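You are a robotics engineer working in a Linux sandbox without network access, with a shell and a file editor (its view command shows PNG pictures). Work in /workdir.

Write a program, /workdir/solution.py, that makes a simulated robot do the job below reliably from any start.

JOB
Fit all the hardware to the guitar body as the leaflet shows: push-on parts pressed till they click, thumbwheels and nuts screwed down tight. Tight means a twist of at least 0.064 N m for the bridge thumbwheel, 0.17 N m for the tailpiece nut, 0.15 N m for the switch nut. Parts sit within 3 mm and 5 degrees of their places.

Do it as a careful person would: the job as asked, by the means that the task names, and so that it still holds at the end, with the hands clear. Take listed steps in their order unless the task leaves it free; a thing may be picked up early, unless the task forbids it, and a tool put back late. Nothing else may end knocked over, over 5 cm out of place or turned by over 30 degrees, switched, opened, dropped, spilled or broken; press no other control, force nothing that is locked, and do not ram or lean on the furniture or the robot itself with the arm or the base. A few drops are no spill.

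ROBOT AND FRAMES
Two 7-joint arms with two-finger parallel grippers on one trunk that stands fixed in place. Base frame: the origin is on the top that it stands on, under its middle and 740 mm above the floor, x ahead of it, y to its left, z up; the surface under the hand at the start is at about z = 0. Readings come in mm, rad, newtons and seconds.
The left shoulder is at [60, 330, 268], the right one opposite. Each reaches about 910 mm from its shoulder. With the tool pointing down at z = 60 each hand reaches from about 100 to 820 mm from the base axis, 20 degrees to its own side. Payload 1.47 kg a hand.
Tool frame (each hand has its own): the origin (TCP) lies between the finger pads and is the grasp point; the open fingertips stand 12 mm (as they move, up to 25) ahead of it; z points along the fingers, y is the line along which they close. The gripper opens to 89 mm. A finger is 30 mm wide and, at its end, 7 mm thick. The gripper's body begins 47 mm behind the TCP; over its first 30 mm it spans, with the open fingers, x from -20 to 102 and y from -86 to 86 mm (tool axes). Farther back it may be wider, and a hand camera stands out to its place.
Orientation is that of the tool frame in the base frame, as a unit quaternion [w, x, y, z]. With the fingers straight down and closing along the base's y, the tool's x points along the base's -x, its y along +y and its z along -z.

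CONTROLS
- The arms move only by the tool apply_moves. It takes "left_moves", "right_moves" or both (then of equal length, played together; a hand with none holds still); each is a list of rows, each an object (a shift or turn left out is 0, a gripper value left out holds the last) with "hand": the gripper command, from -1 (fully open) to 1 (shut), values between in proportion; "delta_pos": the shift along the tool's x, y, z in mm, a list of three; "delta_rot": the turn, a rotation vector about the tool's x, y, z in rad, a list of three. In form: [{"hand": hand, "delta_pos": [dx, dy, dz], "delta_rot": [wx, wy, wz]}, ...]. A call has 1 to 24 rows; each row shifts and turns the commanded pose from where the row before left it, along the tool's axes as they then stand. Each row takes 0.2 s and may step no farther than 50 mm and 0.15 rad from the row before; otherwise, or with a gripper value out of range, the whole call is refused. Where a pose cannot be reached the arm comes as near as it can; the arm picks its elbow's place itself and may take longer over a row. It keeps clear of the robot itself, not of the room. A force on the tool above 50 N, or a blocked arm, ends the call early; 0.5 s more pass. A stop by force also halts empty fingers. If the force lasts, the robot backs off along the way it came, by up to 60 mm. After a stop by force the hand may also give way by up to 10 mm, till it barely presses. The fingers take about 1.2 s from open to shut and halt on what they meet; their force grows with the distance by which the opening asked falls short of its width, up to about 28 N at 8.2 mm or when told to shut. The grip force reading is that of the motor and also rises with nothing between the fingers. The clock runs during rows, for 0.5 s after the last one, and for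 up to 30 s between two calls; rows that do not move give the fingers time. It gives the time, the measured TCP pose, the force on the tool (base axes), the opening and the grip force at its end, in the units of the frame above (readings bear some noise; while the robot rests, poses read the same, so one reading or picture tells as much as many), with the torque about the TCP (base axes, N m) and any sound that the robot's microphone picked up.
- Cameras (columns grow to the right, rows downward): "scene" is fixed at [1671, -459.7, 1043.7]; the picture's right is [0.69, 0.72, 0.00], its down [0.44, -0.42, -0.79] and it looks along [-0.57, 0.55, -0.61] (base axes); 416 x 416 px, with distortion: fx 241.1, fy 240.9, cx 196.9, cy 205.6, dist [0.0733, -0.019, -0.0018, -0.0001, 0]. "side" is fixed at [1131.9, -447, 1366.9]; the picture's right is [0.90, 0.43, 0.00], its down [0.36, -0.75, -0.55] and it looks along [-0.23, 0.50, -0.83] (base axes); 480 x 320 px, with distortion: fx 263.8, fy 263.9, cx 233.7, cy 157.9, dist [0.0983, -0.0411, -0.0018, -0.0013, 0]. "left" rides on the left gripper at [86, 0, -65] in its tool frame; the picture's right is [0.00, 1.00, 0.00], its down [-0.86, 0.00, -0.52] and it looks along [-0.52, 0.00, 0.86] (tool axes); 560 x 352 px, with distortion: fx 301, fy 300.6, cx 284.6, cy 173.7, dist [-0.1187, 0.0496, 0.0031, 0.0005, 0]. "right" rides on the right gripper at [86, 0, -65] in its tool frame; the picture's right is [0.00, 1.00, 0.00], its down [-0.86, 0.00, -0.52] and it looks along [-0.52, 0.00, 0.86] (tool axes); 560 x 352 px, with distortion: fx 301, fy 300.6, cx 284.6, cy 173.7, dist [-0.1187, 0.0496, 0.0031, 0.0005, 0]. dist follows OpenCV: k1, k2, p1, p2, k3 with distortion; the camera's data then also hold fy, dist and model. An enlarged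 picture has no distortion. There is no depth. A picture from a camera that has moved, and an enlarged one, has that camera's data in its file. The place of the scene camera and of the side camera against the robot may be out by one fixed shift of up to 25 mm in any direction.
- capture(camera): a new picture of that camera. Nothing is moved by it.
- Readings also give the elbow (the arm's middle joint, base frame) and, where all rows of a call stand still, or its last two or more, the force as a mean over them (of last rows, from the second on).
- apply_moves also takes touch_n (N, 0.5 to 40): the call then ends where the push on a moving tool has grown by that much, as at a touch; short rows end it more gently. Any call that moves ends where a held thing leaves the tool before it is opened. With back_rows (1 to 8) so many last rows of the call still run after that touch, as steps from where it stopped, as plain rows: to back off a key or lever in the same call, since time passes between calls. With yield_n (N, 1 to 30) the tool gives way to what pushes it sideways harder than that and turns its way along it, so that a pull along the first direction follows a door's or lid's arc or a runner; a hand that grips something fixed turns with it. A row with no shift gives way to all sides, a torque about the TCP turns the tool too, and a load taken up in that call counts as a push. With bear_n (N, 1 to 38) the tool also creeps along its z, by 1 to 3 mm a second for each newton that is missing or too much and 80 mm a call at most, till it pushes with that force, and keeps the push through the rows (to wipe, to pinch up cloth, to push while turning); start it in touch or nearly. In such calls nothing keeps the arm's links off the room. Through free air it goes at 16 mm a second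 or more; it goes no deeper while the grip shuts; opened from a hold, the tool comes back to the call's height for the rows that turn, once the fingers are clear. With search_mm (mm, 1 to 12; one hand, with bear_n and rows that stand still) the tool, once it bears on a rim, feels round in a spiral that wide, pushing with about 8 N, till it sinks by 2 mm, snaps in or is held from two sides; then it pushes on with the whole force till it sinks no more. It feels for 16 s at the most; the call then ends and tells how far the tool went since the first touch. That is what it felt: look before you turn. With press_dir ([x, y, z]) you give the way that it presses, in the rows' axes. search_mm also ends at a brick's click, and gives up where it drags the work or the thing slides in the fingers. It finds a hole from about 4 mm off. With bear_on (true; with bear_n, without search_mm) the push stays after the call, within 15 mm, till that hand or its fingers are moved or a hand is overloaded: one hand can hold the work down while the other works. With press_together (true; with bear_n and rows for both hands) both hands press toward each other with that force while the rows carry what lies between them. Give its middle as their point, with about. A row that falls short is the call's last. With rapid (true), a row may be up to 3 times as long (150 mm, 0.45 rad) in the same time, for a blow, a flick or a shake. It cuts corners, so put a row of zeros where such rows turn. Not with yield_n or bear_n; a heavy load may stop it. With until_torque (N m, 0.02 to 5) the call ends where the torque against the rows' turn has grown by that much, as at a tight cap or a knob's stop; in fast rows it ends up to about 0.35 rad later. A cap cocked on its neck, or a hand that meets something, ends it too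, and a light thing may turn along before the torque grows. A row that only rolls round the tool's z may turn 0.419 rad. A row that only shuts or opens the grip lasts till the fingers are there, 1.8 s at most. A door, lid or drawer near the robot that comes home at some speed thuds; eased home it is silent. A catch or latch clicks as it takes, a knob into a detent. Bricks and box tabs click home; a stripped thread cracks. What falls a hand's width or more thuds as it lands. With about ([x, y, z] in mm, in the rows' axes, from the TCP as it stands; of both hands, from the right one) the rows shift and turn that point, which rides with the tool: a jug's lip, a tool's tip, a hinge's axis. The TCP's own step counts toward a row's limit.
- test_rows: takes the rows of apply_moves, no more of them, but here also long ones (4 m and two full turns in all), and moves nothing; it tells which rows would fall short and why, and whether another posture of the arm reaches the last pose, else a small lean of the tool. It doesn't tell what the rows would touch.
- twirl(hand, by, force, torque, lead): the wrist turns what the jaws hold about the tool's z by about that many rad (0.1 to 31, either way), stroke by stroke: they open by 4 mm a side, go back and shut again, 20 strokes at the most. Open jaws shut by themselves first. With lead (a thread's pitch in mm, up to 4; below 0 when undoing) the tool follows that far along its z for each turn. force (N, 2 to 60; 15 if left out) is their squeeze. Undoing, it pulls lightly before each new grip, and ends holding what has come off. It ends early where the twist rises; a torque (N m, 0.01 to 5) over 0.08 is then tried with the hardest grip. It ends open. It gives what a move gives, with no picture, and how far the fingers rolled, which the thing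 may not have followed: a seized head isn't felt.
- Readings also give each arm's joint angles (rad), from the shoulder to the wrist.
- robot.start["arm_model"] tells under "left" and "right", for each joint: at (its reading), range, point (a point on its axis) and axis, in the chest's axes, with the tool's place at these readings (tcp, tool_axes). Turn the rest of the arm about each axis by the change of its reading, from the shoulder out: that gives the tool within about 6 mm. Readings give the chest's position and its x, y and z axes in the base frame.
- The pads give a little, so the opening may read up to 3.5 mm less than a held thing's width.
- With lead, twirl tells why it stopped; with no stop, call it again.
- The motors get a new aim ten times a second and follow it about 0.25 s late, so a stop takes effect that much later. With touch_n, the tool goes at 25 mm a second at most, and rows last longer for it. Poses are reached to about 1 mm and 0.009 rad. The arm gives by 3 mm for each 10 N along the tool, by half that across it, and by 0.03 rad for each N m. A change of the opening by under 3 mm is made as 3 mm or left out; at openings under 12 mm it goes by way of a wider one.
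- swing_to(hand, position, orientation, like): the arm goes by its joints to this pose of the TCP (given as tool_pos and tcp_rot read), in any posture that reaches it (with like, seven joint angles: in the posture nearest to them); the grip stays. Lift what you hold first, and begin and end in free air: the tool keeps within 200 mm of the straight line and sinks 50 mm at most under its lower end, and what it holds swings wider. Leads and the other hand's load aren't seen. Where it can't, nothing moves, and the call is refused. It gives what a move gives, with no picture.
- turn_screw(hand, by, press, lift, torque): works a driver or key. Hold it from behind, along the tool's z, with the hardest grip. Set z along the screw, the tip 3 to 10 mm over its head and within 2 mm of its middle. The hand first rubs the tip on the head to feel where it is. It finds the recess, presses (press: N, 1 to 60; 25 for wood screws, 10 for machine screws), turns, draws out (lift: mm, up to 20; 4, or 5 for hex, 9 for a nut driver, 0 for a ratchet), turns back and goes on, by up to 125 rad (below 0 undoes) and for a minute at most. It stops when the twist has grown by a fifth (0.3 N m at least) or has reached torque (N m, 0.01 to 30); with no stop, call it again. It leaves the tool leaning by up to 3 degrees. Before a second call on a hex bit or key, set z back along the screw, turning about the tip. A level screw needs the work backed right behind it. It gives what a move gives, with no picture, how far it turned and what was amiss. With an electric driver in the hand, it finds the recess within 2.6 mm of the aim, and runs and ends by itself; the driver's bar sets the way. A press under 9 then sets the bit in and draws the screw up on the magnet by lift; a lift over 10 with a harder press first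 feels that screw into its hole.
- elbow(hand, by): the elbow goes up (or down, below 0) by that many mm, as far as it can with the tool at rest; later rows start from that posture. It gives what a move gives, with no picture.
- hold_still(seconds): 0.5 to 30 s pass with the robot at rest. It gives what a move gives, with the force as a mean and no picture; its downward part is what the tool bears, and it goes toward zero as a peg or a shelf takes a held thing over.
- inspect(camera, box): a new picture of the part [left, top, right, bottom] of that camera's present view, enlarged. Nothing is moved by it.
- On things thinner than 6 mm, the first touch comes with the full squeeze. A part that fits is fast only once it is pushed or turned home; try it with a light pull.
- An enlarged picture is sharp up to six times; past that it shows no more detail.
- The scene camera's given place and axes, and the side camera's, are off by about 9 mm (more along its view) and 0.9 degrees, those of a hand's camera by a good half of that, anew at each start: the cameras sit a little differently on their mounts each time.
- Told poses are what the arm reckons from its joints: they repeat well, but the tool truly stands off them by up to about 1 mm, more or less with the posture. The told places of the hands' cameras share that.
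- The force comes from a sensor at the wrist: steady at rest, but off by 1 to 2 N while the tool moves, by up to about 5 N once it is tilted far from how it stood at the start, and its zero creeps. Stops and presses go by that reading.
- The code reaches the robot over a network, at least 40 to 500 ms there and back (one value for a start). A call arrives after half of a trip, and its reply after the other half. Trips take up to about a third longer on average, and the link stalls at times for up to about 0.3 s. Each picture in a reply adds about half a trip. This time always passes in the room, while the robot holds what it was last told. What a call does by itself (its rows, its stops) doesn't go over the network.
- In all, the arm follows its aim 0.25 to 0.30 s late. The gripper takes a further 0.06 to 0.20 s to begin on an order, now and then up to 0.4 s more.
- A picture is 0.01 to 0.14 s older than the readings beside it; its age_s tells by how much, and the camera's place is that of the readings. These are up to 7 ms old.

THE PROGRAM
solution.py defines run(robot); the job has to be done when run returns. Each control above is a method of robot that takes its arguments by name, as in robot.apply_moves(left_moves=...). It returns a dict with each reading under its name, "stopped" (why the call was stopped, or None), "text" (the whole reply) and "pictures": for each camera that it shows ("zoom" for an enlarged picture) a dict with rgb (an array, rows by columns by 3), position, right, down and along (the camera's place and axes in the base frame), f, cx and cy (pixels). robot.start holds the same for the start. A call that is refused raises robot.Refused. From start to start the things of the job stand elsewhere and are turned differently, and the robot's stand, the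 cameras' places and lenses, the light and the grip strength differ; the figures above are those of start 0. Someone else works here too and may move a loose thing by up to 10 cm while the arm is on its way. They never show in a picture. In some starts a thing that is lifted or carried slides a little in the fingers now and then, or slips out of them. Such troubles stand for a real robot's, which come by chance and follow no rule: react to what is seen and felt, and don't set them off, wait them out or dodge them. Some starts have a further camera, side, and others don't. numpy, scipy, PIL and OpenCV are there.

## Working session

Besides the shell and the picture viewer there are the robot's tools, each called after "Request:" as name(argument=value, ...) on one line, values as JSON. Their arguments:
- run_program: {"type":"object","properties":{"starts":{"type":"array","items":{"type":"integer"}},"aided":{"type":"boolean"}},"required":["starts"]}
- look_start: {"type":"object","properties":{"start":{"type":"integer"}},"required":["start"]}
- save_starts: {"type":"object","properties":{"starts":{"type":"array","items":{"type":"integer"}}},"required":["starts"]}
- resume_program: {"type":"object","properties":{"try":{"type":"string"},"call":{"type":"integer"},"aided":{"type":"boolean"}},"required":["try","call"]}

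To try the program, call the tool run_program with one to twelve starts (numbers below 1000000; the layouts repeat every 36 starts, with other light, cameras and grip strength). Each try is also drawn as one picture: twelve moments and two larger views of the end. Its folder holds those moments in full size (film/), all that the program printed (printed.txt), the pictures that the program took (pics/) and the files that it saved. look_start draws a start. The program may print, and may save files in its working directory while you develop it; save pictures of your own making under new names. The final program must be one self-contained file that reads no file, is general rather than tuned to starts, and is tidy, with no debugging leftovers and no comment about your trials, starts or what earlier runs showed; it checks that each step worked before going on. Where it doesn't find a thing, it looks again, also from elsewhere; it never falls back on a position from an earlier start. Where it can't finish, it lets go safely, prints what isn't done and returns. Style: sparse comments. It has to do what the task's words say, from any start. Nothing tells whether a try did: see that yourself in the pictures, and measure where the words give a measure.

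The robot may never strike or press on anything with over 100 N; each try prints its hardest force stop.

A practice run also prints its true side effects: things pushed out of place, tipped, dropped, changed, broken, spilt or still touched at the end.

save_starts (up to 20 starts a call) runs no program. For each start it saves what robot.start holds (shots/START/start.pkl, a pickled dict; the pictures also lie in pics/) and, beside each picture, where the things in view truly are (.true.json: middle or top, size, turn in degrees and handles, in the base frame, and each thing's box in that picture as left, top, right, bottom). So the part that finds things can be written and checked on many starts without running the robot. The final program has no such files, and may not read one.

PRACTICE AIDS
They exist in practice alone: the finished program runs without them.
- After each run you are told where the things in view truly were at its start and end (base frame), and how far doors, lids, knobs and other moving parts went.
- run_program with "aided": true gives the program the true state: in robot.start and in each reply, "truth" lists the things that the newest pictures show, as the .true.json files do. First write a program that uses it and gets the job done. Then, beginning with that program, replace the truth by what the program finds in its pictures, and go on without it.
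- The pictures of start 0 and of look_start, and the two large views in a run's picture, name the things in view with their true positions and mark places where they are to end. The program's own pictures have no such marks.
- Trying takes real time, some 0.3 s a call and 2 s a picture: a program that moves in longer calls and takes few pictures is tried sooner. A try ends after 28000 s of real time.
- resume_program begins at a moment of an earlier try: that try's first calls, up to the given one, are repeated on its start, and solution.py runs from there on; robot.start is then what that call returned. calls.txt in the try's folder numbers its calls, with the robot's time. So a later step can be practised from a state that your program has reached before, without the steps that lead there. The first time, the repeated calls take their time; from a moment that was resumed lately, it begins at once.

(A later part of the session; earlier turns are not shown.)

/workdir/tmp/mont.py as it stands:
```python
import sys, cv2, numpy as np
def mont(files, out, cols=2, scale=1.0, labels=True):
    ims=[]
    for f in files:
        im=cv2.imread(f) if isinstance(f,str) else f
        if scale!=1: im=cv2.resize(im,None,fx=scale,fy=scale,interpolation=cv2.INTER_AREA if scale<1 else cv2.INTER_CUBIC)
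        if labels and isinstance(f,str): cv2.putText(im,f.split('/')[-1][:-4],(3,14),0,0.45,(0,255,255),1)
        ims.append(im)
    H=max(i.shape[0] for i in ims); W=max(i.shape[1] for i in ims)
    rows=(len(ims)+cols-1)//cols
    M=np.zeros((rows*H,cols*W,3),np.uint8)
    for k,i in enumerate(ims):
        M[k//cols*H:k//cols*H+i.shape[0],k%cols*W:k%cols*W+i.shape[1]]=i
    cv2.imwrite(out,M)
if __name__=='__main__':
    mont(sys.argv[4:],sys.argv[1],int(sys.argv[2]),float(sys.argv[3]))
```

View /workdir/tmp/a.png

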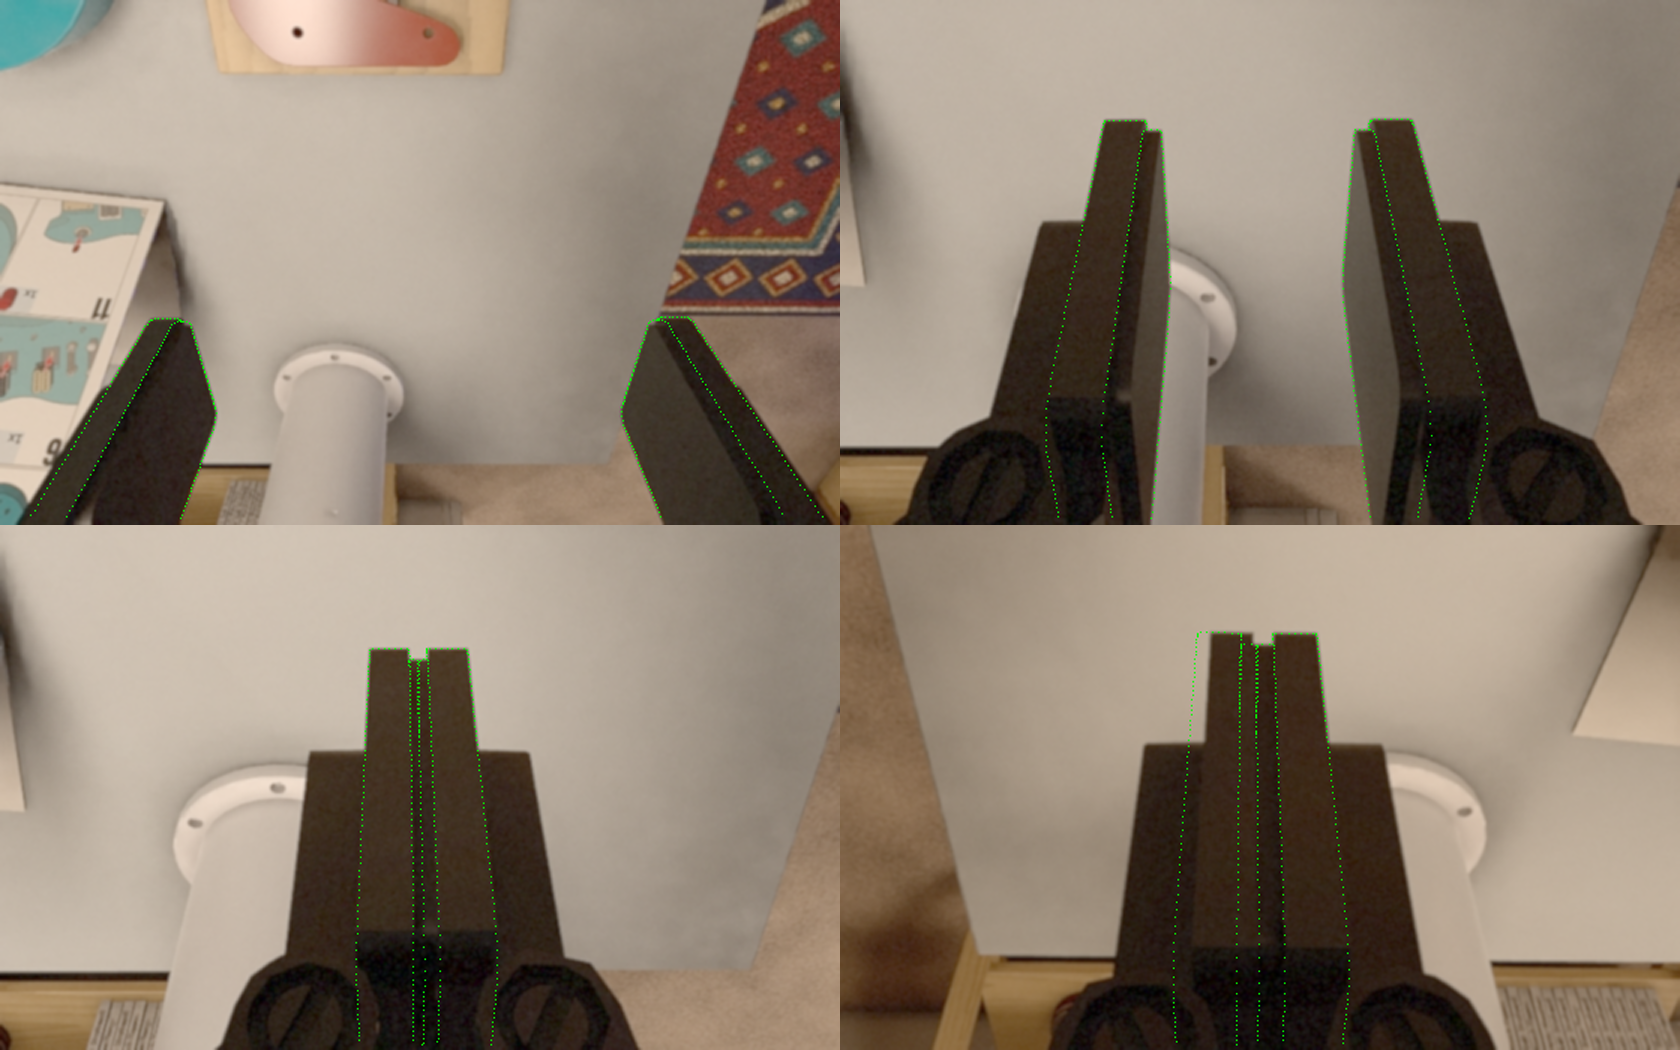

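```bash
cd /workdir && ls -la . src dev tmp runs && cat src/10_vision.py
```

```text
.:
total 44
drwxr-xr-x  9 agent agent 4096 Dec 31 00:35 .
drwxr-xr-x 22 root  root  4096 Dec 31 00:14 ..
drwxr-xr-x  2 agent agent 4096 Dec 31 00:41 dev
drwxr-xr-x  2 agent agent 4096 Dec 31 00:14 pics
drwxr-xr-x  9 agent agent 4096 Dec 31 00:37 runs
drwxr-xr-x 38 agent agent 4096 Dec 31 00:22 shots
-rw-r--r--  1 agent agent 5860 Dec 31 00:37 solution.py
drwxr-xr-x  2 agent agent 4096 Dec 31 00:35 src
drwxr-xr-x  3 agent agent 4096 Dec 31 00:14 start0
drwxr-xr-x  2 agent agent 4096 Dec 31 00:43 tmp

dev:
total 24
drwxr-xr-x 2 agent agent 4096 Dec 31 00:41 .
drwxr-xr-x 9 agent agent 4096 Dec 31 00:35 ..
-rw-r--r-- 1 agent agent 3166 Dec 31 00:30 base0.py
-rw-r--r-- 1 agent agent 1586 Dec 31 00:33 geo.py
-rw-r--r-- 1 agent agent 2645 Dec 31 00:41 pfit.py
-rw-r--r-- 1 agent agent  719 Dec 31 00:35 viz.py

runs:
total 36
drwxr-xr-x 9 agent agent 4096 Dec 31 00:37 .
drwxr-xr-x 9 agent agent 4096 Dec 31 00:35 ..
drwxr-xr-x 3 agent agent 4096 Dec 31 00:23 003_start3
drwxr-xr-x 4 agent agent 4096 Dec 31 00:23 004_start0
drwxr-xr-x 4 agent agent 4096 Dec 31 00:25 005_start0
drwxr-xr-x 4 agent agent 4096 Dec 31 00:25 006_start0
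drwxr-xr-x 4 agent agent 4096 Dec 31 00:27 007_start0
drwxr-xr-x 4 agent agent 4096 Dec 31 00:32 008_start0
drwxr-xr-x 4 agent agent 4096 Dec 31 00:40 009_start0

src:
total 20
drwxr-xr-x 2 agent agent  4096 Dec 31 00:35 .
drwxr-xr-x 9 agent agent  4096 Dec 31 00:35 ..
-rw-r--r-- 1 agent agent 11029 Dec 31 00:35 10_vision.py

tmp:
total 13548
drwxr-xr-x 2 agent agent    4096 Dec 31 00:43 .
drwxr-xr-x 9 agent agent    4096 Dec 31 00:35 ..
-rw-r--r-- 1 agent agent 1613412 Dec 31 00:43 a.png
-rw-r--r-- 1 agent agent 2184720 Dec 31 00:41 b.png
-rw-r--r-- 1 agent agent     272 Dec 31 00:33 boot.npy
-rw-r--r-- 1 agent agent    1159 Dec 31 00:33 boot.py
-rw-r--r-- 1 agent agent    1192 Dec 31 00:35 gm0.py
-rw-r--r-- 1 agent agent    9527 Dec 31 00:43 gm1.pkl
-rw-r--r-- 1 agent agent    4431 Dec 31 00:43 gm1.py
-rw-r--r-- 1 agent agent 3369486 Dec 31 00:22 m0.png
-rw-r--r-- 1 agent agent 3255636 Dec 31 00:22 m1.png
-rw-r--r-- 1 agent agent 3377751 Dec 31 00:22 m2.png
-rw-r--r-- 1 agent agent     786 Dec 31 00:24 mont.py
-rw-r--r-- 1 agent agent    1481 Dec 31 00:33 ortho.py
-rw-r--r-- 1 agent agent    2640 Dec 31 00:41 pm.py
-rw-r--r-- 1 agent agent    2188 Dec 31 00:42 pm2.py
-rw-r--r-- 1 agent agent    1812 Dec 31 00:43 pm3.py
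-rw-r--r-- 1 agent agent     774 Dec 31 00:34 starts.py
import math

import cv2
import numpy as np
from scipy import ndimage
from scipy.interpolate import CubicSpline
from scipy.spatial import ConvexHull
from scipy.spatial.transform import Rotation

X, Y, Z = np.eye(3)


# ---------------------------------------------------------------- geometry

def turn(vector):
    return cv2.Rodrigues(np.asarray(vector, float))[0]


def turn_vector(R):
    return Rotation.from_matrix(R).as_rotvec()


def unit(v):
    v = np.asarray(v, float)
    return v / np.maximum(np.linalg.norm(v, axis=-1, keepdims=True), 1e-9)


def wrap(angle, period=2 * math.pi):
    return (angle + period / 2) % period - period / 2


def heading(v):
    return math.atan2(v[1], v[0])


def distance(a, b):
    return float(np.linalg.norm(np.subtract(a, b)))


class Pose:
    def __init__(self, p=(0, 0, 0), R=np.eye(3)):
        self.p, self.R = np.array(p, float), np.array(R, float)

    def __call__(self, points):
        return np.asarray(points, float) @ self.R.T + self.p

    def __matmul__(self, other):
        return Pose(self(other.p), self.R @ other.R)

    def inverse(self):
        return Pose(-self.p @ self.R, self.R.T)

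    def shifted(self, by):
        return Pose(self.p + by, self.R)

    def nudged(self, x):
        """Shifted by x[:3] mm and turned by x[3:] hundredths of a radian."""
        return Pose(self.p + x[:3], turn(np.asarray(x[3:6]) / 100) @ self.R)


def flat(x, y, z=0., yaw=0.):
    return Pose([x, y, z], turn(yaw * Z))


def circle(r, at=(0, 0), n=28):
    a = np.arange(n) * 2 * math.pi / n
    return np.c_[np.cos(a), np.sin(a)] * r + at


def oblong(w, h, r=0., at=(0, 0)):
    corners = np.array([[1, 1], [-1, 1], [-1, -1], [1, -1]]) * [w / 2 - r, h / 2 - r]
    if not r:
        return corners + at
    a = np.linspace(0, math.pi / 2, 6) + np.arange(4)[:, None] * math.pi / 2
    points = (corners[:, None] + r * np.stack([np.cos(a), np.sin(a)], -1)).reshape(-1, 2)
    return points[np.linalg.norm(points - np.roll(points, 1, 0), axis=1) > 1e-6] + at


def curve(knots, n, closed=True):
    knots = np.reshape(knots, (-1, 2)).astype(float)
    if closed:
        knots = np.r_[knots, knots[:1]]
    s = np.r_[0, np.cumsum(np.linalg.norm(np.diff(knots, axis=0), axis=1))]
    spline = CubicSpline(s, knots, bc_type='periodic' if closed else 'natural')
    return spline(np.linspace(0, s[-1], n, endpoint=not closed))


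def raised(outline, z):
    return np.c_[outline, np.full(len(outline), float(z))]


def prism(outline, low, high):
    return np.r_[raised(outline, low), raised(outline, high)]


def lathe(*profile, at=(0, 0)):
    return np.concatenate([raised(circle(r, at), z) for r, z in profile])


def hidden(points, eye, planes, margin=-0.05):
    """Whether the convex body with these planes stands between the points and the eye."""
    start = points @ planes[:, :3].T + planes[:, 3] - margin
    slope = (eye - points) @ planes[:, :3].T
    t = -start / np.where(np.abs(slope) < 1e-9, 1e-9, slope)
    return np.where(slope < 0, t, 0).max(1).clip(0) < np.where(slope >= 0, t, 1).min(1).clip(None, 1)


class Shape:
    """The edges of convex solids and of lines drawn on faces, as points with tangents."""

    def __init__(self, solids=(), loops=(), rims=(), step=1.5):
        self.solids = [np.asarray(s, float) for s in solids]
        self.planes, edges = [], []
        for points in self.solids:
            hull = ConvexHull(points)
            normal = hull.equations[:, :3]
            self.planes.append(np.unique(hull.equations.round(6), axis=0))
            for i, corners in enumerate(hull.simplices):
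                for k, j in enumerate(hull.neighbors[i]):
                    bend = normal[i] @ normal[j]
                    if j > i and bend < 0.9999:
                        edges.append((*points[np.delete(corners, k)], normal[i], normal[j], bend < 0.87))
        for loop in loops:
            normal = unit(np.cross(loop - loop[0], np.roll(loop, -1, 0) - loop[0]).sum(0))
            edges += [(a, b, normal, normal, True) for a, b in zip(loop, np.roll(loop, -1, 0))]
        for rim in rims:
            edges += [(a, b, Z, unit(np.cross(b - a, Z)), False) for a, b in zip(rim, rim[1:])]
        rows = []
        for a, b, n1, n2, sharp in edges:
            length = distance(a, b)
            n = max(1, round(length / step))
            for s in (np.arange(n) + 0.5) / n:
                rows.append(np.r_[a + s * (b - a), (b - a) / length, n1, n2, sharp, min(1, length / step)])
        rows = np.array(rows)
        self.P, self.T, self.N1, self.N2 = np.split(rows[:, :12], 4, axis=1)
        self.sharp, self.weight = rows[:, 12] > 0, rows[:, 13]

    def visible(self, eye):
        f1, f2 = (((eye - self.P) * n).sum(1) > 0 for n in (self.N1, self.N2))
        index = np.flatnonzero(np.where(self.sharp, f1 | f2, f1 ^ f2))
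        for planes in self.planes:
            index = index[~hidden(self.P[index], eye, planes)]
        return index


# ---------------------------------------------------------------- pictures

class View:
    """A picture; `mount` is the camera's true pose in the frame that the robot tells for it."""

    def __init__(self, picture, mount=Pose(), covers=()):
        u, _, vt = np.linalg.svd(np.array([picture[k] for k in ('right', 'down', 'along')], float).T)
        self.told = Pose(picture['position'], u @ vt)
        self.camera = self.told @ mount
        self.rgb = cv2.GaussianBlur(picture['rgb'].astype(np.float32), (0, 0), 0.8)
        self.f = np.array([picture['f'], picture.get('fy', picture['f'])])
        self.c = np.array([picture['cx'], picture['cy']])
        self.k = np.array(picture.get('dist', np.zeros(5)), float)
        self.size = np.array(self.rgb.shape[1::-1])
        self.covers = list(covers)

    def project(self, points, camera=None):
        camera = camera or self.camera
        d = (np.asarray(points, float) - camera.p) @ camera.R
        xy = d[..., :2] / np.maximum(d[..., 2:], 1.)
        if self.k.any():
            x, y = np.moveaxis(xy.clip(-2, 2), -1, 0)
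            k1, k2, p1, p2, k3 = self.k
            r2 = x * x + y * y
            g = 1 + r2 * (k1 + r2 * (k2 + r2 * k3))
            xy = np.stack([x * g + 2 * p1 * x * y + p2 * (r2 + 2 * x * x),
                           y * g + p1 * (r2 + 2 * y * y) + 2 * p2 * x * y], -1)
        return xy * self.f + self.c

    def on_level(self, uv, z):
        uv = np.asarray(uv, float)
        K = np.array([[self.f[0], 0, self.c[0]], [0, self.f[1], self.c[1]], [0, 0, 1]])
        xy = cv2.undistortPoints(uv.reshape(-1, 1, 2), K, self.k).reshape(uv.shape)
        ray = np.concatenate([xy, np.ones_like(xy[..., :1])], -1) @ self.camera.R.T
        return self.camera.p + ray * (z - self.camera.p[2]) / ray[..., 2:]

    def pixels(self, uv, image=None):
        image = self.rgb if image is None else image
        grid = np.asarray(uv, np.float32).reshape(len(uv), -1, 2)
        values = cv2.remap(image, grid, None, cv2.INTER_LINEAR, borderMode=cv2.BORDER_REPLICATE)
        return values.reshape(np.shape(uv)[:-1] + image.shape[2:])

    def colours(self, points):
        return self.pixels(self.project(points))

    def shows(self, points, border=3):
        uv = self.project(points)
        ok = ((uv > border) & (uv < self.size - 1 - border)).all(-1)
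        for pose, planes, margin in self.covers:
            back = pose.inverse()
            ok[ok] = ~hidden(back(points[ok]), back(self.camera.p), planes, margin)
        return ok

    def scale(self, point):
        """Pixels to the millimetre at that point."""
        return self.f[0] / max(20., (point - self.camera.p) @ self.camera.R[:, 2])


def edge_peaks(view, uv, normal, reach):
    """Offsets and strengths of the colour edges that cross each normal within `reach` pixels."""
    steps = np.arange(-reach - 2, reach + 3)
    along = normal[:, ::-1] * [1, -1]
    line = uv[:, None] + steps[:, None] * normal[:, None]
    profile = sum(view.pixels(line + s * along[:, None]) for s in (-1.5, 0, 1.5)) / 3
    g = np.linalg.norm(profile[:, 2:] - profile[:, :-2], axis=2) / np.sqrt(profile[:, 1:-1].mean(2) / 100 + 0.25)
    a, b, c = g[:, :-2], g[:, 1:-1], g[:, 2:]
    peak = (b > a) & (b >= c)
    offset = steps[2:-2] + np.where(peak, 0.5 * (a - c) / np.minimum(a - 2 * b + c, -1e-6), 0)
    return offset, peak * b ** 2 / (b ** 2 + 64) * np.sqrt(b / (b.max(1, keepdims=True) + 1e-6))


def fit(sights, x0, spread, reaches):
    """Moves the parameters x till modelled edges lie on the pictures' edges.

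    A sight is (view, shape, place), where place(x) gives the poses of the shape and of the
    camera. Returns x and, for each sight, the share of its edges that the picture bears out."""
    x, free = np.array(x0, float), np.flatnonzero(spread)
    prior = 1 / np.asarray(spread, float)[free] ** 2
    support = np.zeros(len(sights))
    for reach in reaches:
        blocks = []
        for number, (view, shape, place) in enumerate(sights):
            pose, view.camera = place(x)
            index = shape.visible(pose.inverse()(view.camera.p))
            index = index[view.shows(pose(shape.P[index]))]
            if len(index) < 5:
                continue
            P = shape.P[index]
            uv = view.project(pose(P))
            normal = unit(view.project(pose(P + 0.1 * shape.T[index])) - uv)[:, ::-1] * [1, -1]
            J = np.zeros((len(P), len(free)))
            for column, i in enumerate(free):
                moved, camera = place(x + 0.01 * (np.arange(len(x)) == i))
                J[:, column] = ((view.project(moved(P), camera) - uv) * normal).sum(1) / 0.01
            blocks.append((J, *edge_peaks(view, uv, normal, reach), shape.weight[index], np.full(len(P), number)))
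        if not blocks:
            break
        J, offset, strength, weight, owner = (np.concatenate(b) for b in zip(*blocks))
        dx = np.zeros(len(free))
        for sigma in np.geomspace(reach / 2, max(0.8, reach / 6), 6):
            w = strength * np.exp(-0.5 * ((offset - (J @ dx)[:, None]) / sigma) ** 2)
            total = w.sum(1)
            target = (w * offset).sum(1) / (total + 1e-12)
            w = weight * total / (total + 0.15) / (sigma ** 2 + 1)
            dx = np.linalg.solve(J.T @ (w[:, None] * J) + np.diag(prior),
                                 J.T @ (w * target) - prior * (x - x0)[free])
        x[free] += dx
        borne = (strength * np.exp(-0.5 * ((offset - (J @ dx)[:, None]) / 1.5) ** 2)).max(1)
        support = np.bincount(owner, weight * borne, len(sights)) / (np.bincount(owner, weight, len(sights)) + 1)
    for view, _, place in sights:
        view.camera = place(x)[1]
    return x, support


def align(shape, views, pose, spread, reaches=(12, 6, 3)):
    """The pose near the given one that suits the views best, and the support for it."""
    sights = [(v, shape, lambda x, camera=v.camera: (pose.nudged(x), camera)) for v in views]
    x, support = fit(sights, np.zeros(6), spread, reaches)
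    return pose.nudged(x), float(support.mean())
```

```bash
cd /workdir && cat dev/base0.py dev/viz.py dev/pfit.py && cat solution.py | tail -80
```

```text
import numpy as np, cv2, math, pickle
from scipy.spatial.transform import Rotation as Rot

def quat2R(q):
    return Rot.from_quat([q[1], q[2], q[3], q[0]]).as_matrix()
def R2quat(R):
    x, y, z, w = Rot.from_matrix(R).as_quat()
    return [float(w), float(x), float(y), float(z)]
def Rz(a): return Rot.from_rotvec([0,0,a]).as_matrix()
def Ry(a): return Rot.from_rotvec([0,a,0]).as_matrix()
def Rx(a): return Rot.from_rotvec([a,0,0]).as_matrix()
DOWN = np.diag([-1.,1,-1])
def down(yaw=0., pitch=0.): return Rz(yaw) @ Ry(pitch) @ DOWN

class Arm:
    def __init__(s, robot, hand):
        s.robot, s.hand = robot, hand
        s.upd(robot.start)
    def upd(s, r):
        s.r = r
        s.p = np.array(r[s.hand+'_tool_pos'], float); s.R = quat2R(r[s.hand+'_tcp_rot'])
        s.q = np.array(r[s.hand+'_joint angles']); s.F = np.array(r[s.hand+'_wrist_force']); s.w = r[s.hand+'_grip_width']
        return r
    def rows(s, rows, **kw):
        return s.upd(s.robot.apply_moves(**{s.hand+'_moves': rows}, **kw))
    def goto(s, p, R=None, step=40., hand=None, **kw):
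        p = np.array(p, float); R = s.R if R is None else R
        rv = Rot.from_matrix(s.R.T @ R).as_rotvec()
        n = max(1, math.ceil(np.linalg.norm(p-s.p)/step), math.ceil(np.linalg.norm(rv)/0.14))
        rows = []; Rc = s.R.copy(); d = (p-s.p)/n
        for i in range(n):
            row = {'delta_pos': (Rc.T@d).tolist(), 'delta_rot': (rv/n).tolist()}
            if hand is not None: row['hand'] = hand
            rows.append(row); Rc = Rc @ Rot.from_rotvec(rv/n).as_matrix()
        for i in range(0, n, 24):
            r = s.rows(rows[i:i+24], **kw)
            if r['stopped']: print('STOP', r['stopped']); break
        return r
    def swing(s, p, R, **kw):
        return s.upd(s.robot.swing_to(hand=s.hand, position=list(map(float,p)), orientation=R2quat(R), **kw))

SIDE={'left':1,'right':-1}
def canon(robot, hand, p, R):
    """joint angles with the arm in one vertical plane"""
    from scipy.optimize import least_squares
    m=robot.start['arm_model'][hand]; at=np.array(m['at']); pts=np.array(m['point']); ax=np.array(m['axis']); ax/=np.linalg.norm(ax,axis=1)[:,None]
    c=np.array(robot.start['chest position'])
    def fk(q):
        P=np.array(m['tcp']); A=np.array(m['tool_axes']).T
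        for i in range(6,-1,-1):
            Q=Rot.from_rotvec(ax[i]*(q[i]-at[i])).as_matrix(); P=pts[i]+Q@(P-pts[i]); A=Q@A
        return P+c,A
    def res(q):
        P,A=fk(q); return np.r_[(P-p)/200, Rot.from_matrix(A@R.T).as_rotvec(), 0.05*q[2]]
    az=math.atan2(p[1]-330*SIDE[hand],p[0]-60)*ax[0][2]
    best=None
    lo,hi=np.array(m['range']).T
    for q7 in (-2,0,2):
        s=least_squares(res,[az,0,0,1.8,0,1.3,q7],bounds=(lo+.01,hi-.01))
        if best is None or s.cost<best.cost: best=s
    return best.x.tolist(), best.cost
LOG=[]
def shot(robot,A,box=None,tag=''):
    r=robot.capture(camera=A.hand) if box is None else robot.inspect(camera=A.hand,box=box)
    p=dict(r['pictures'][A.hand if box is None else 'zoom']); p.update(hand=A.hand,tp=A.p,tR=A.R,q=A.q,w=A.w,tag=tag); LOG.append(p); return p
def dump(name='log.pkl'): pickle.dump(LOG,open(name,'wb'))
import sys, pickle, cv2, numpy as np, math
sys.path[:0]=['/workdir/tmp','/workdir/dev']
from mont import mont
np.set_printoptions(precision=2,suppress=True,linewidth=200)
def draw(view,shape,pose,im=None,up=1,col=(0,255,0),gamma=1):
    if im is None:
        im=(255*(view.rgb[:,:,::-1]/255).clip(0,1)**gamma).astype(np.uint8)
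        im=cv2.resize(im,None,fx=up,fy=up,interpolation=cv2.INTER_CUBIC) if up!=1 else im.copy()
    idx=shape.visible(pose.inverse()(view.camera.p)); P=pose(shape.P[idx]); P=P[view.shows(P)]
    for u in view.project(P):
        u=(u+.5)*up-.5
        x,y=int(round(u[0])),int(round(u[1])); im[max(y,0):y+1,max(x,0):x+1]=col
        if up>1: im[max(y,0):y+2,max(x,0):x+2]=col
    return im
import sys; sys.path[:0]=['/workdir/dev','/workdir/tmp']
exec(open('/workdir/src/10_vision.py').read())
from viz import *
def pfit(build,par,views,poses,fixed=(),reaches=(10,6,4,3,3),dev=.3,sig=1.5,posefree=(3,3,1,0,0,0),own=None):
    """poses: list of Pose; own[i]: pose index of view i. Joint fit of shape parameters, poses, small per-view shifts"""
    names=[k for k in par if k not in fixed]; n=len(names); own=own or [0]*len(views); m=len(poses)
    x=np.r_[[par[k] for k in names],np.zeros(6*m+3*len(views))]; x0=x.copy()
    s=np.r_[np.full(n,sig),np.tile(np.maximum(posefree,1e-4),m),np.full(3*len(views),dev)]
    B=lambda x: build(type('P',(),{**par,**dict(zip(names,x[:n]))}))
    pose=lambda x,i: poses[own[i]].nudged(x[n+6*own[i]:][:6]).shifted(x[n+6*m+3*i:][:3])
    from scipy.spatial import cKDTree
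    for reach in reaches:
        S=B(x); dP=[]
        for k in range(n):
            S2=B(x+.02*(np.arange(len(x))==k)); j=cKDTree(np.c_[S2.P,abs(S2.T)*2]).query(np.c_[S.P,abs(S.T)*2])[1]
            d=S2.P[j]-S.P; d-=S.T*(d*S.T).sum(1)[:,None]; d[np.linalg.norm(d,axis=1)>.1]=0; dP.append(d/.02)
        H=np.diag(1/s**2); g=-(x-x0)/s**2; sup=[]
        for i,v in enumerate(views):
            T=pose(x,i); idx=S.visible(T.inverse()(v.camera.p)); idx=idx[v.shows(T(S.P[idx]))]; P=S.P[idx]
            if len(P)<3: sup.append(0); continue
            uv=v.project(T(P)); nr=unit(v.project(T(P+.1*S.T[idx]))-uv)[:,::-1]*[1,-1]
            o,st=edge_peaks(v,uv,nr,reach); w=st*np.exp(-.5*(o/(reach/2))**2); k=w.argmax(1); r=o[np.arange(len(k)),k]; w=w.max(1); sup.append(w.mean()); w=S.weight[idx]*w/(w+.2)/(1+(r/(reach/3))**2)
            J=np.zeros((len(r),len(x)))
            for k in range(n): J[:,k]=((v.project(T(P+.01*dP[k][idx]))-uv)*nr).sum(1)/.01
            for k in list(range(n+6*own[i],n+6*own[i]+6))+list(range(n+6*m+3*i,n+6*m+3*i+3)):
                J[:,k]=((v.project(pose(x+.01*(np.arange(len(x))==k),i)(P))-uv)*nr).sum(1)/.01
            H+=J.T@(w[:,None]*J); g+=J.T@(w*r)
        x+=np.linalg.solve(H,g)
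    out={**par,**dict(zip(names,x[:n].round(2).tolist()))}
    return out,B(x),[pose(x,i) for i in range(len(views))],[poses[j].nudged(x[n+6*j:][:6]) for j in range(m)],np.array(sup)
def coarse(shape,views,pose,rng=4,st=.5):
    out=[]
    for v in views:
        out.append(align(shape,[v],pose,[3,3,0,0,0,0],(40,25,12,6))[0])
    return out
FIX={'left':np.array([-2.18,0.59,12.51,-0.62,0.06,-0.76]),'right':np.array([-1.82,-0.5,2.89,0.95,0.47,0.07])}
def views(run,tag): return [View(p,Pose().nudged(FIX[p['hand']])) for p in pickle.load(open(f'/workdir/runs/{run}/log.pkl','rb')) if p['tag']==tag]
    def rows(s, rows, **kw):
        return s.upd(s.robot.apply_moves(**{s.hand+'_moves': rows}, **kw))
    def goto(s, p, R=None, step=40., hand=None, **kw):
        p = np.array(p, float); R = s.R if R is None else R
        rv = Rot.from_matrix(s.R.T @ R).as_rotvec()
        n = max(1, math.ceil(np.linalg.norm(p-s.p)/step), math.ceil(np.linalg.norm(rv)/0.14))
        rows = []; Rc = s.R.copy(); d = (p-s.p)/n
        for i in range(n):
            row = {'delta_pos': (Rc.T@d).tolist(), 'delta_rot': (rv/n).tolist()}
            if hand is not None: row['hand'] = hand
            rows.append(row); Rc = Rc @ Rot.from_rotvec(rv/n).as_matrix()
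        for i in range(0, n, 24):
            r = s.rows(rows[i:i+24], **kw)
            if r['stopped']: print('STOP', r['stopped']); break
        return r
    def swing(s, p, R, **kw):
        return s.upd(s.robot.swing_to(hand=s.hand, position=list(map(float,p)), orientation=R2quat(R), **kw))

SIDE={'left':1,'right':-1}
def canon(robot, hand, p, R):
    """joint angles with the arm in one vertical plane"""
    from scipy.optimize import least_squares
    m=robot.start['arm_model'][hand]; at=np.array(m['at']); pts=np.array(m['point']); ax=np.array(m['axis']); ax/=np.linalg.norm(ax,axis=1)[:,None]
    c=np.array(robot.start['chest position'])
    def fk(q):
        P=np.array(m['tcp']); A=np.array(m['tool_axes']).T
        for i in range(6,-1,-1):
            Q=Rot.from_rotvec(ax[i]*(q[i]-at[i])).as_matrix(); P=pts[i]+Q@(P-pts[i]); A=Q@A
        return P+c,A
    def res(q):
        P,A=fk(q); return np.r_[(P-p)/200, Rot.from_matrix(A@R.T).as_rotvec(), 0.05*q[2]]
    az=math.atan2(p[1]-330*SIDE[hand],p[0]-60)*ax[0][2]
    best=None
    lo,hi=np.array(m['range']).T
    for q7 in (-2,0,2):
        s=least_squares(res,[az,0,0,1.8,0,1.3,q7],bounds=(lo+.01,hi-.01))
        if best is None or s.cost<best.cost: best=s
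    return best.x.tolist(), best.cost
LOG=[]
def shot(robot,A,box=None,tag=''):
    r=robot.capture(camera=A.hand) if box is None else robot.inspect(camera=A.hand,box=box)
    p=dict(r['pictures'][A.hand if box is None else 'zoom']); p.update(hand=A.hand,tp=A.p,tR=A.R,q=A.q,w=A.w,tag=tag); LOG.append(p); return p
def dump(name='log.pkl'): pickle.dump(LOG,open(name,'wb'))
np.set_printoptions(precision=3,suppress=True,linewidth=200)
FIX={'left':np.array([-2.18,0.59,12.51,-0.62,0.06,-0.76]),'right':np.array([-1.82,-0.5,2.89,0.95,0.47,0.07])}
C=np.array([[0,1,0],[-.8565,0,-.5162],[-.5162,0,.8565]]).T
def zoom(robot,A,P,mm,tag):
    Rc=A.R@C; pos=A.p+A.R@[86,0,-65]+Rc@FIX[A.hand][:3]
    d=(np.array(P)-pos)@Rc; x,y=d[:2]/d[2]; r2=x*x+y*y; s=1-.1187*r2+.0496*r2*r2
    c=np.array([284.6+301*x*s,173.7+301*y*s]); w=max(47,mm/2*300/d[2]); h=w*352/560
    shot(robot,A,[int(max(0,c[0]-w)),int(max(0,c[1]-h)),int(min(560,c[0]+w)),int(min(352,c[1]+h))],tag)
def face(A,P,dy,dist=140,pitch=0):
    az=math.atan2(P[1]-330*SIDE[A.hand],P[0]-60); Rm=down(az+np.pi+dy,pitch)
    cam=np.array(P)-Rm@[-.516,0,.857]*dist; p=cam-Rm@[86,0,-65]
    cur=math.atan2(-A.R[1,0],-A.R[0,0]); 
    if abs(((az+np.pi+dy)-cur+np.pi)%(2*np.pi)-np.pi)>2.0: A.goto([p[0],p[1],max(p[2],A.p[2])],down(az+np.pi))
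    A.goto(p,Rm)
def run(robot):
    L, R = Arm(robot,'left'), Arm(robot,'right')
    for A,p in ((L,[400,400,280]),(R,[400,-400,280])):
        q,c=canon(robot,A.hand,np.array(p),down(np.pi)); A.swing(p,down(np.pi),like=q)
    for h in (-1,-.5,0,.45,1):
        for A in (R,L):
            A.rows([{'hand':h}]); shot(robot,A,[60,170,520,350] if h<-.2 else [170,180,410,350],'finger')
    L.rows([{'hand':.45}]); R.rows([{'hand':-1}])
    L.goto([480,60,330],down(np.pi)); 
    Rm=Rz(np.pi/2)@Ry(-0.9)@DOWN
    R.goto([480,-200,300],down(np.pi/2))
    R.goto([480,-130,330],Rm); LOG.append(dict(tag='other',tp=L.p,tR=L.R)); shot(robot,R,None,'look'); zoom(robot,R,L.p+[0,0,20],170,'look')
    L.goto([480,60,330],down(np.pi/2));  LOG.append(dict(tag='other',tp=L.p,tR=L.R)); shot(robot,R,None,'look'); zoom(robot,R,L.p+[0,0,20],170,'look')
    R.goto([450,-200,250],down(np.pi/2)); R.goto([400,-400,250],down(np.pi)); L.goto([450,330,250],down(np.pi),hand=-1)
    for tag,P,mm in [('nut',(420,266,16),50),('washer',(520,255,19),65),('wheel',(520,315,12),45),('holder',(575,315,12),45),('knob',(398,461,9),55),('tone',(609,474,9),55),('tail',(438,377,15),150),('bridge',(337,301,7),130),('tip',(449,462,6),40),('snut',(505,470,5),50)]:
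        for dy in (-1.6,0,1.6):
            face(L,P,dy,150); zoom(robot,L,P,mm,tag)
    L.goto([400,400,250],down(np.pi))
    G=lambda u,v,z: Rz(np.radians(92.66))@[u,v+1.2,z]+[539,-35,0]
    for tag,P,mm in [('black',(659,-312,22),130),('cream',(613,-411,22),130),('ring',(512,-319,12),160),('guard',(417,-359,20),220),('stud',G(-126,41,52),55),('post',G(-77,37,52),55),('pot',G(-101,-87,50),45),('peg',G(10,-79,50),45),('switch',G(128,91,55),60)]:
        for dy in (-1.6,0,1.6):
            face(R,P,dy,170); zoom(robot,R,P,mm,tag)
    dump()
```

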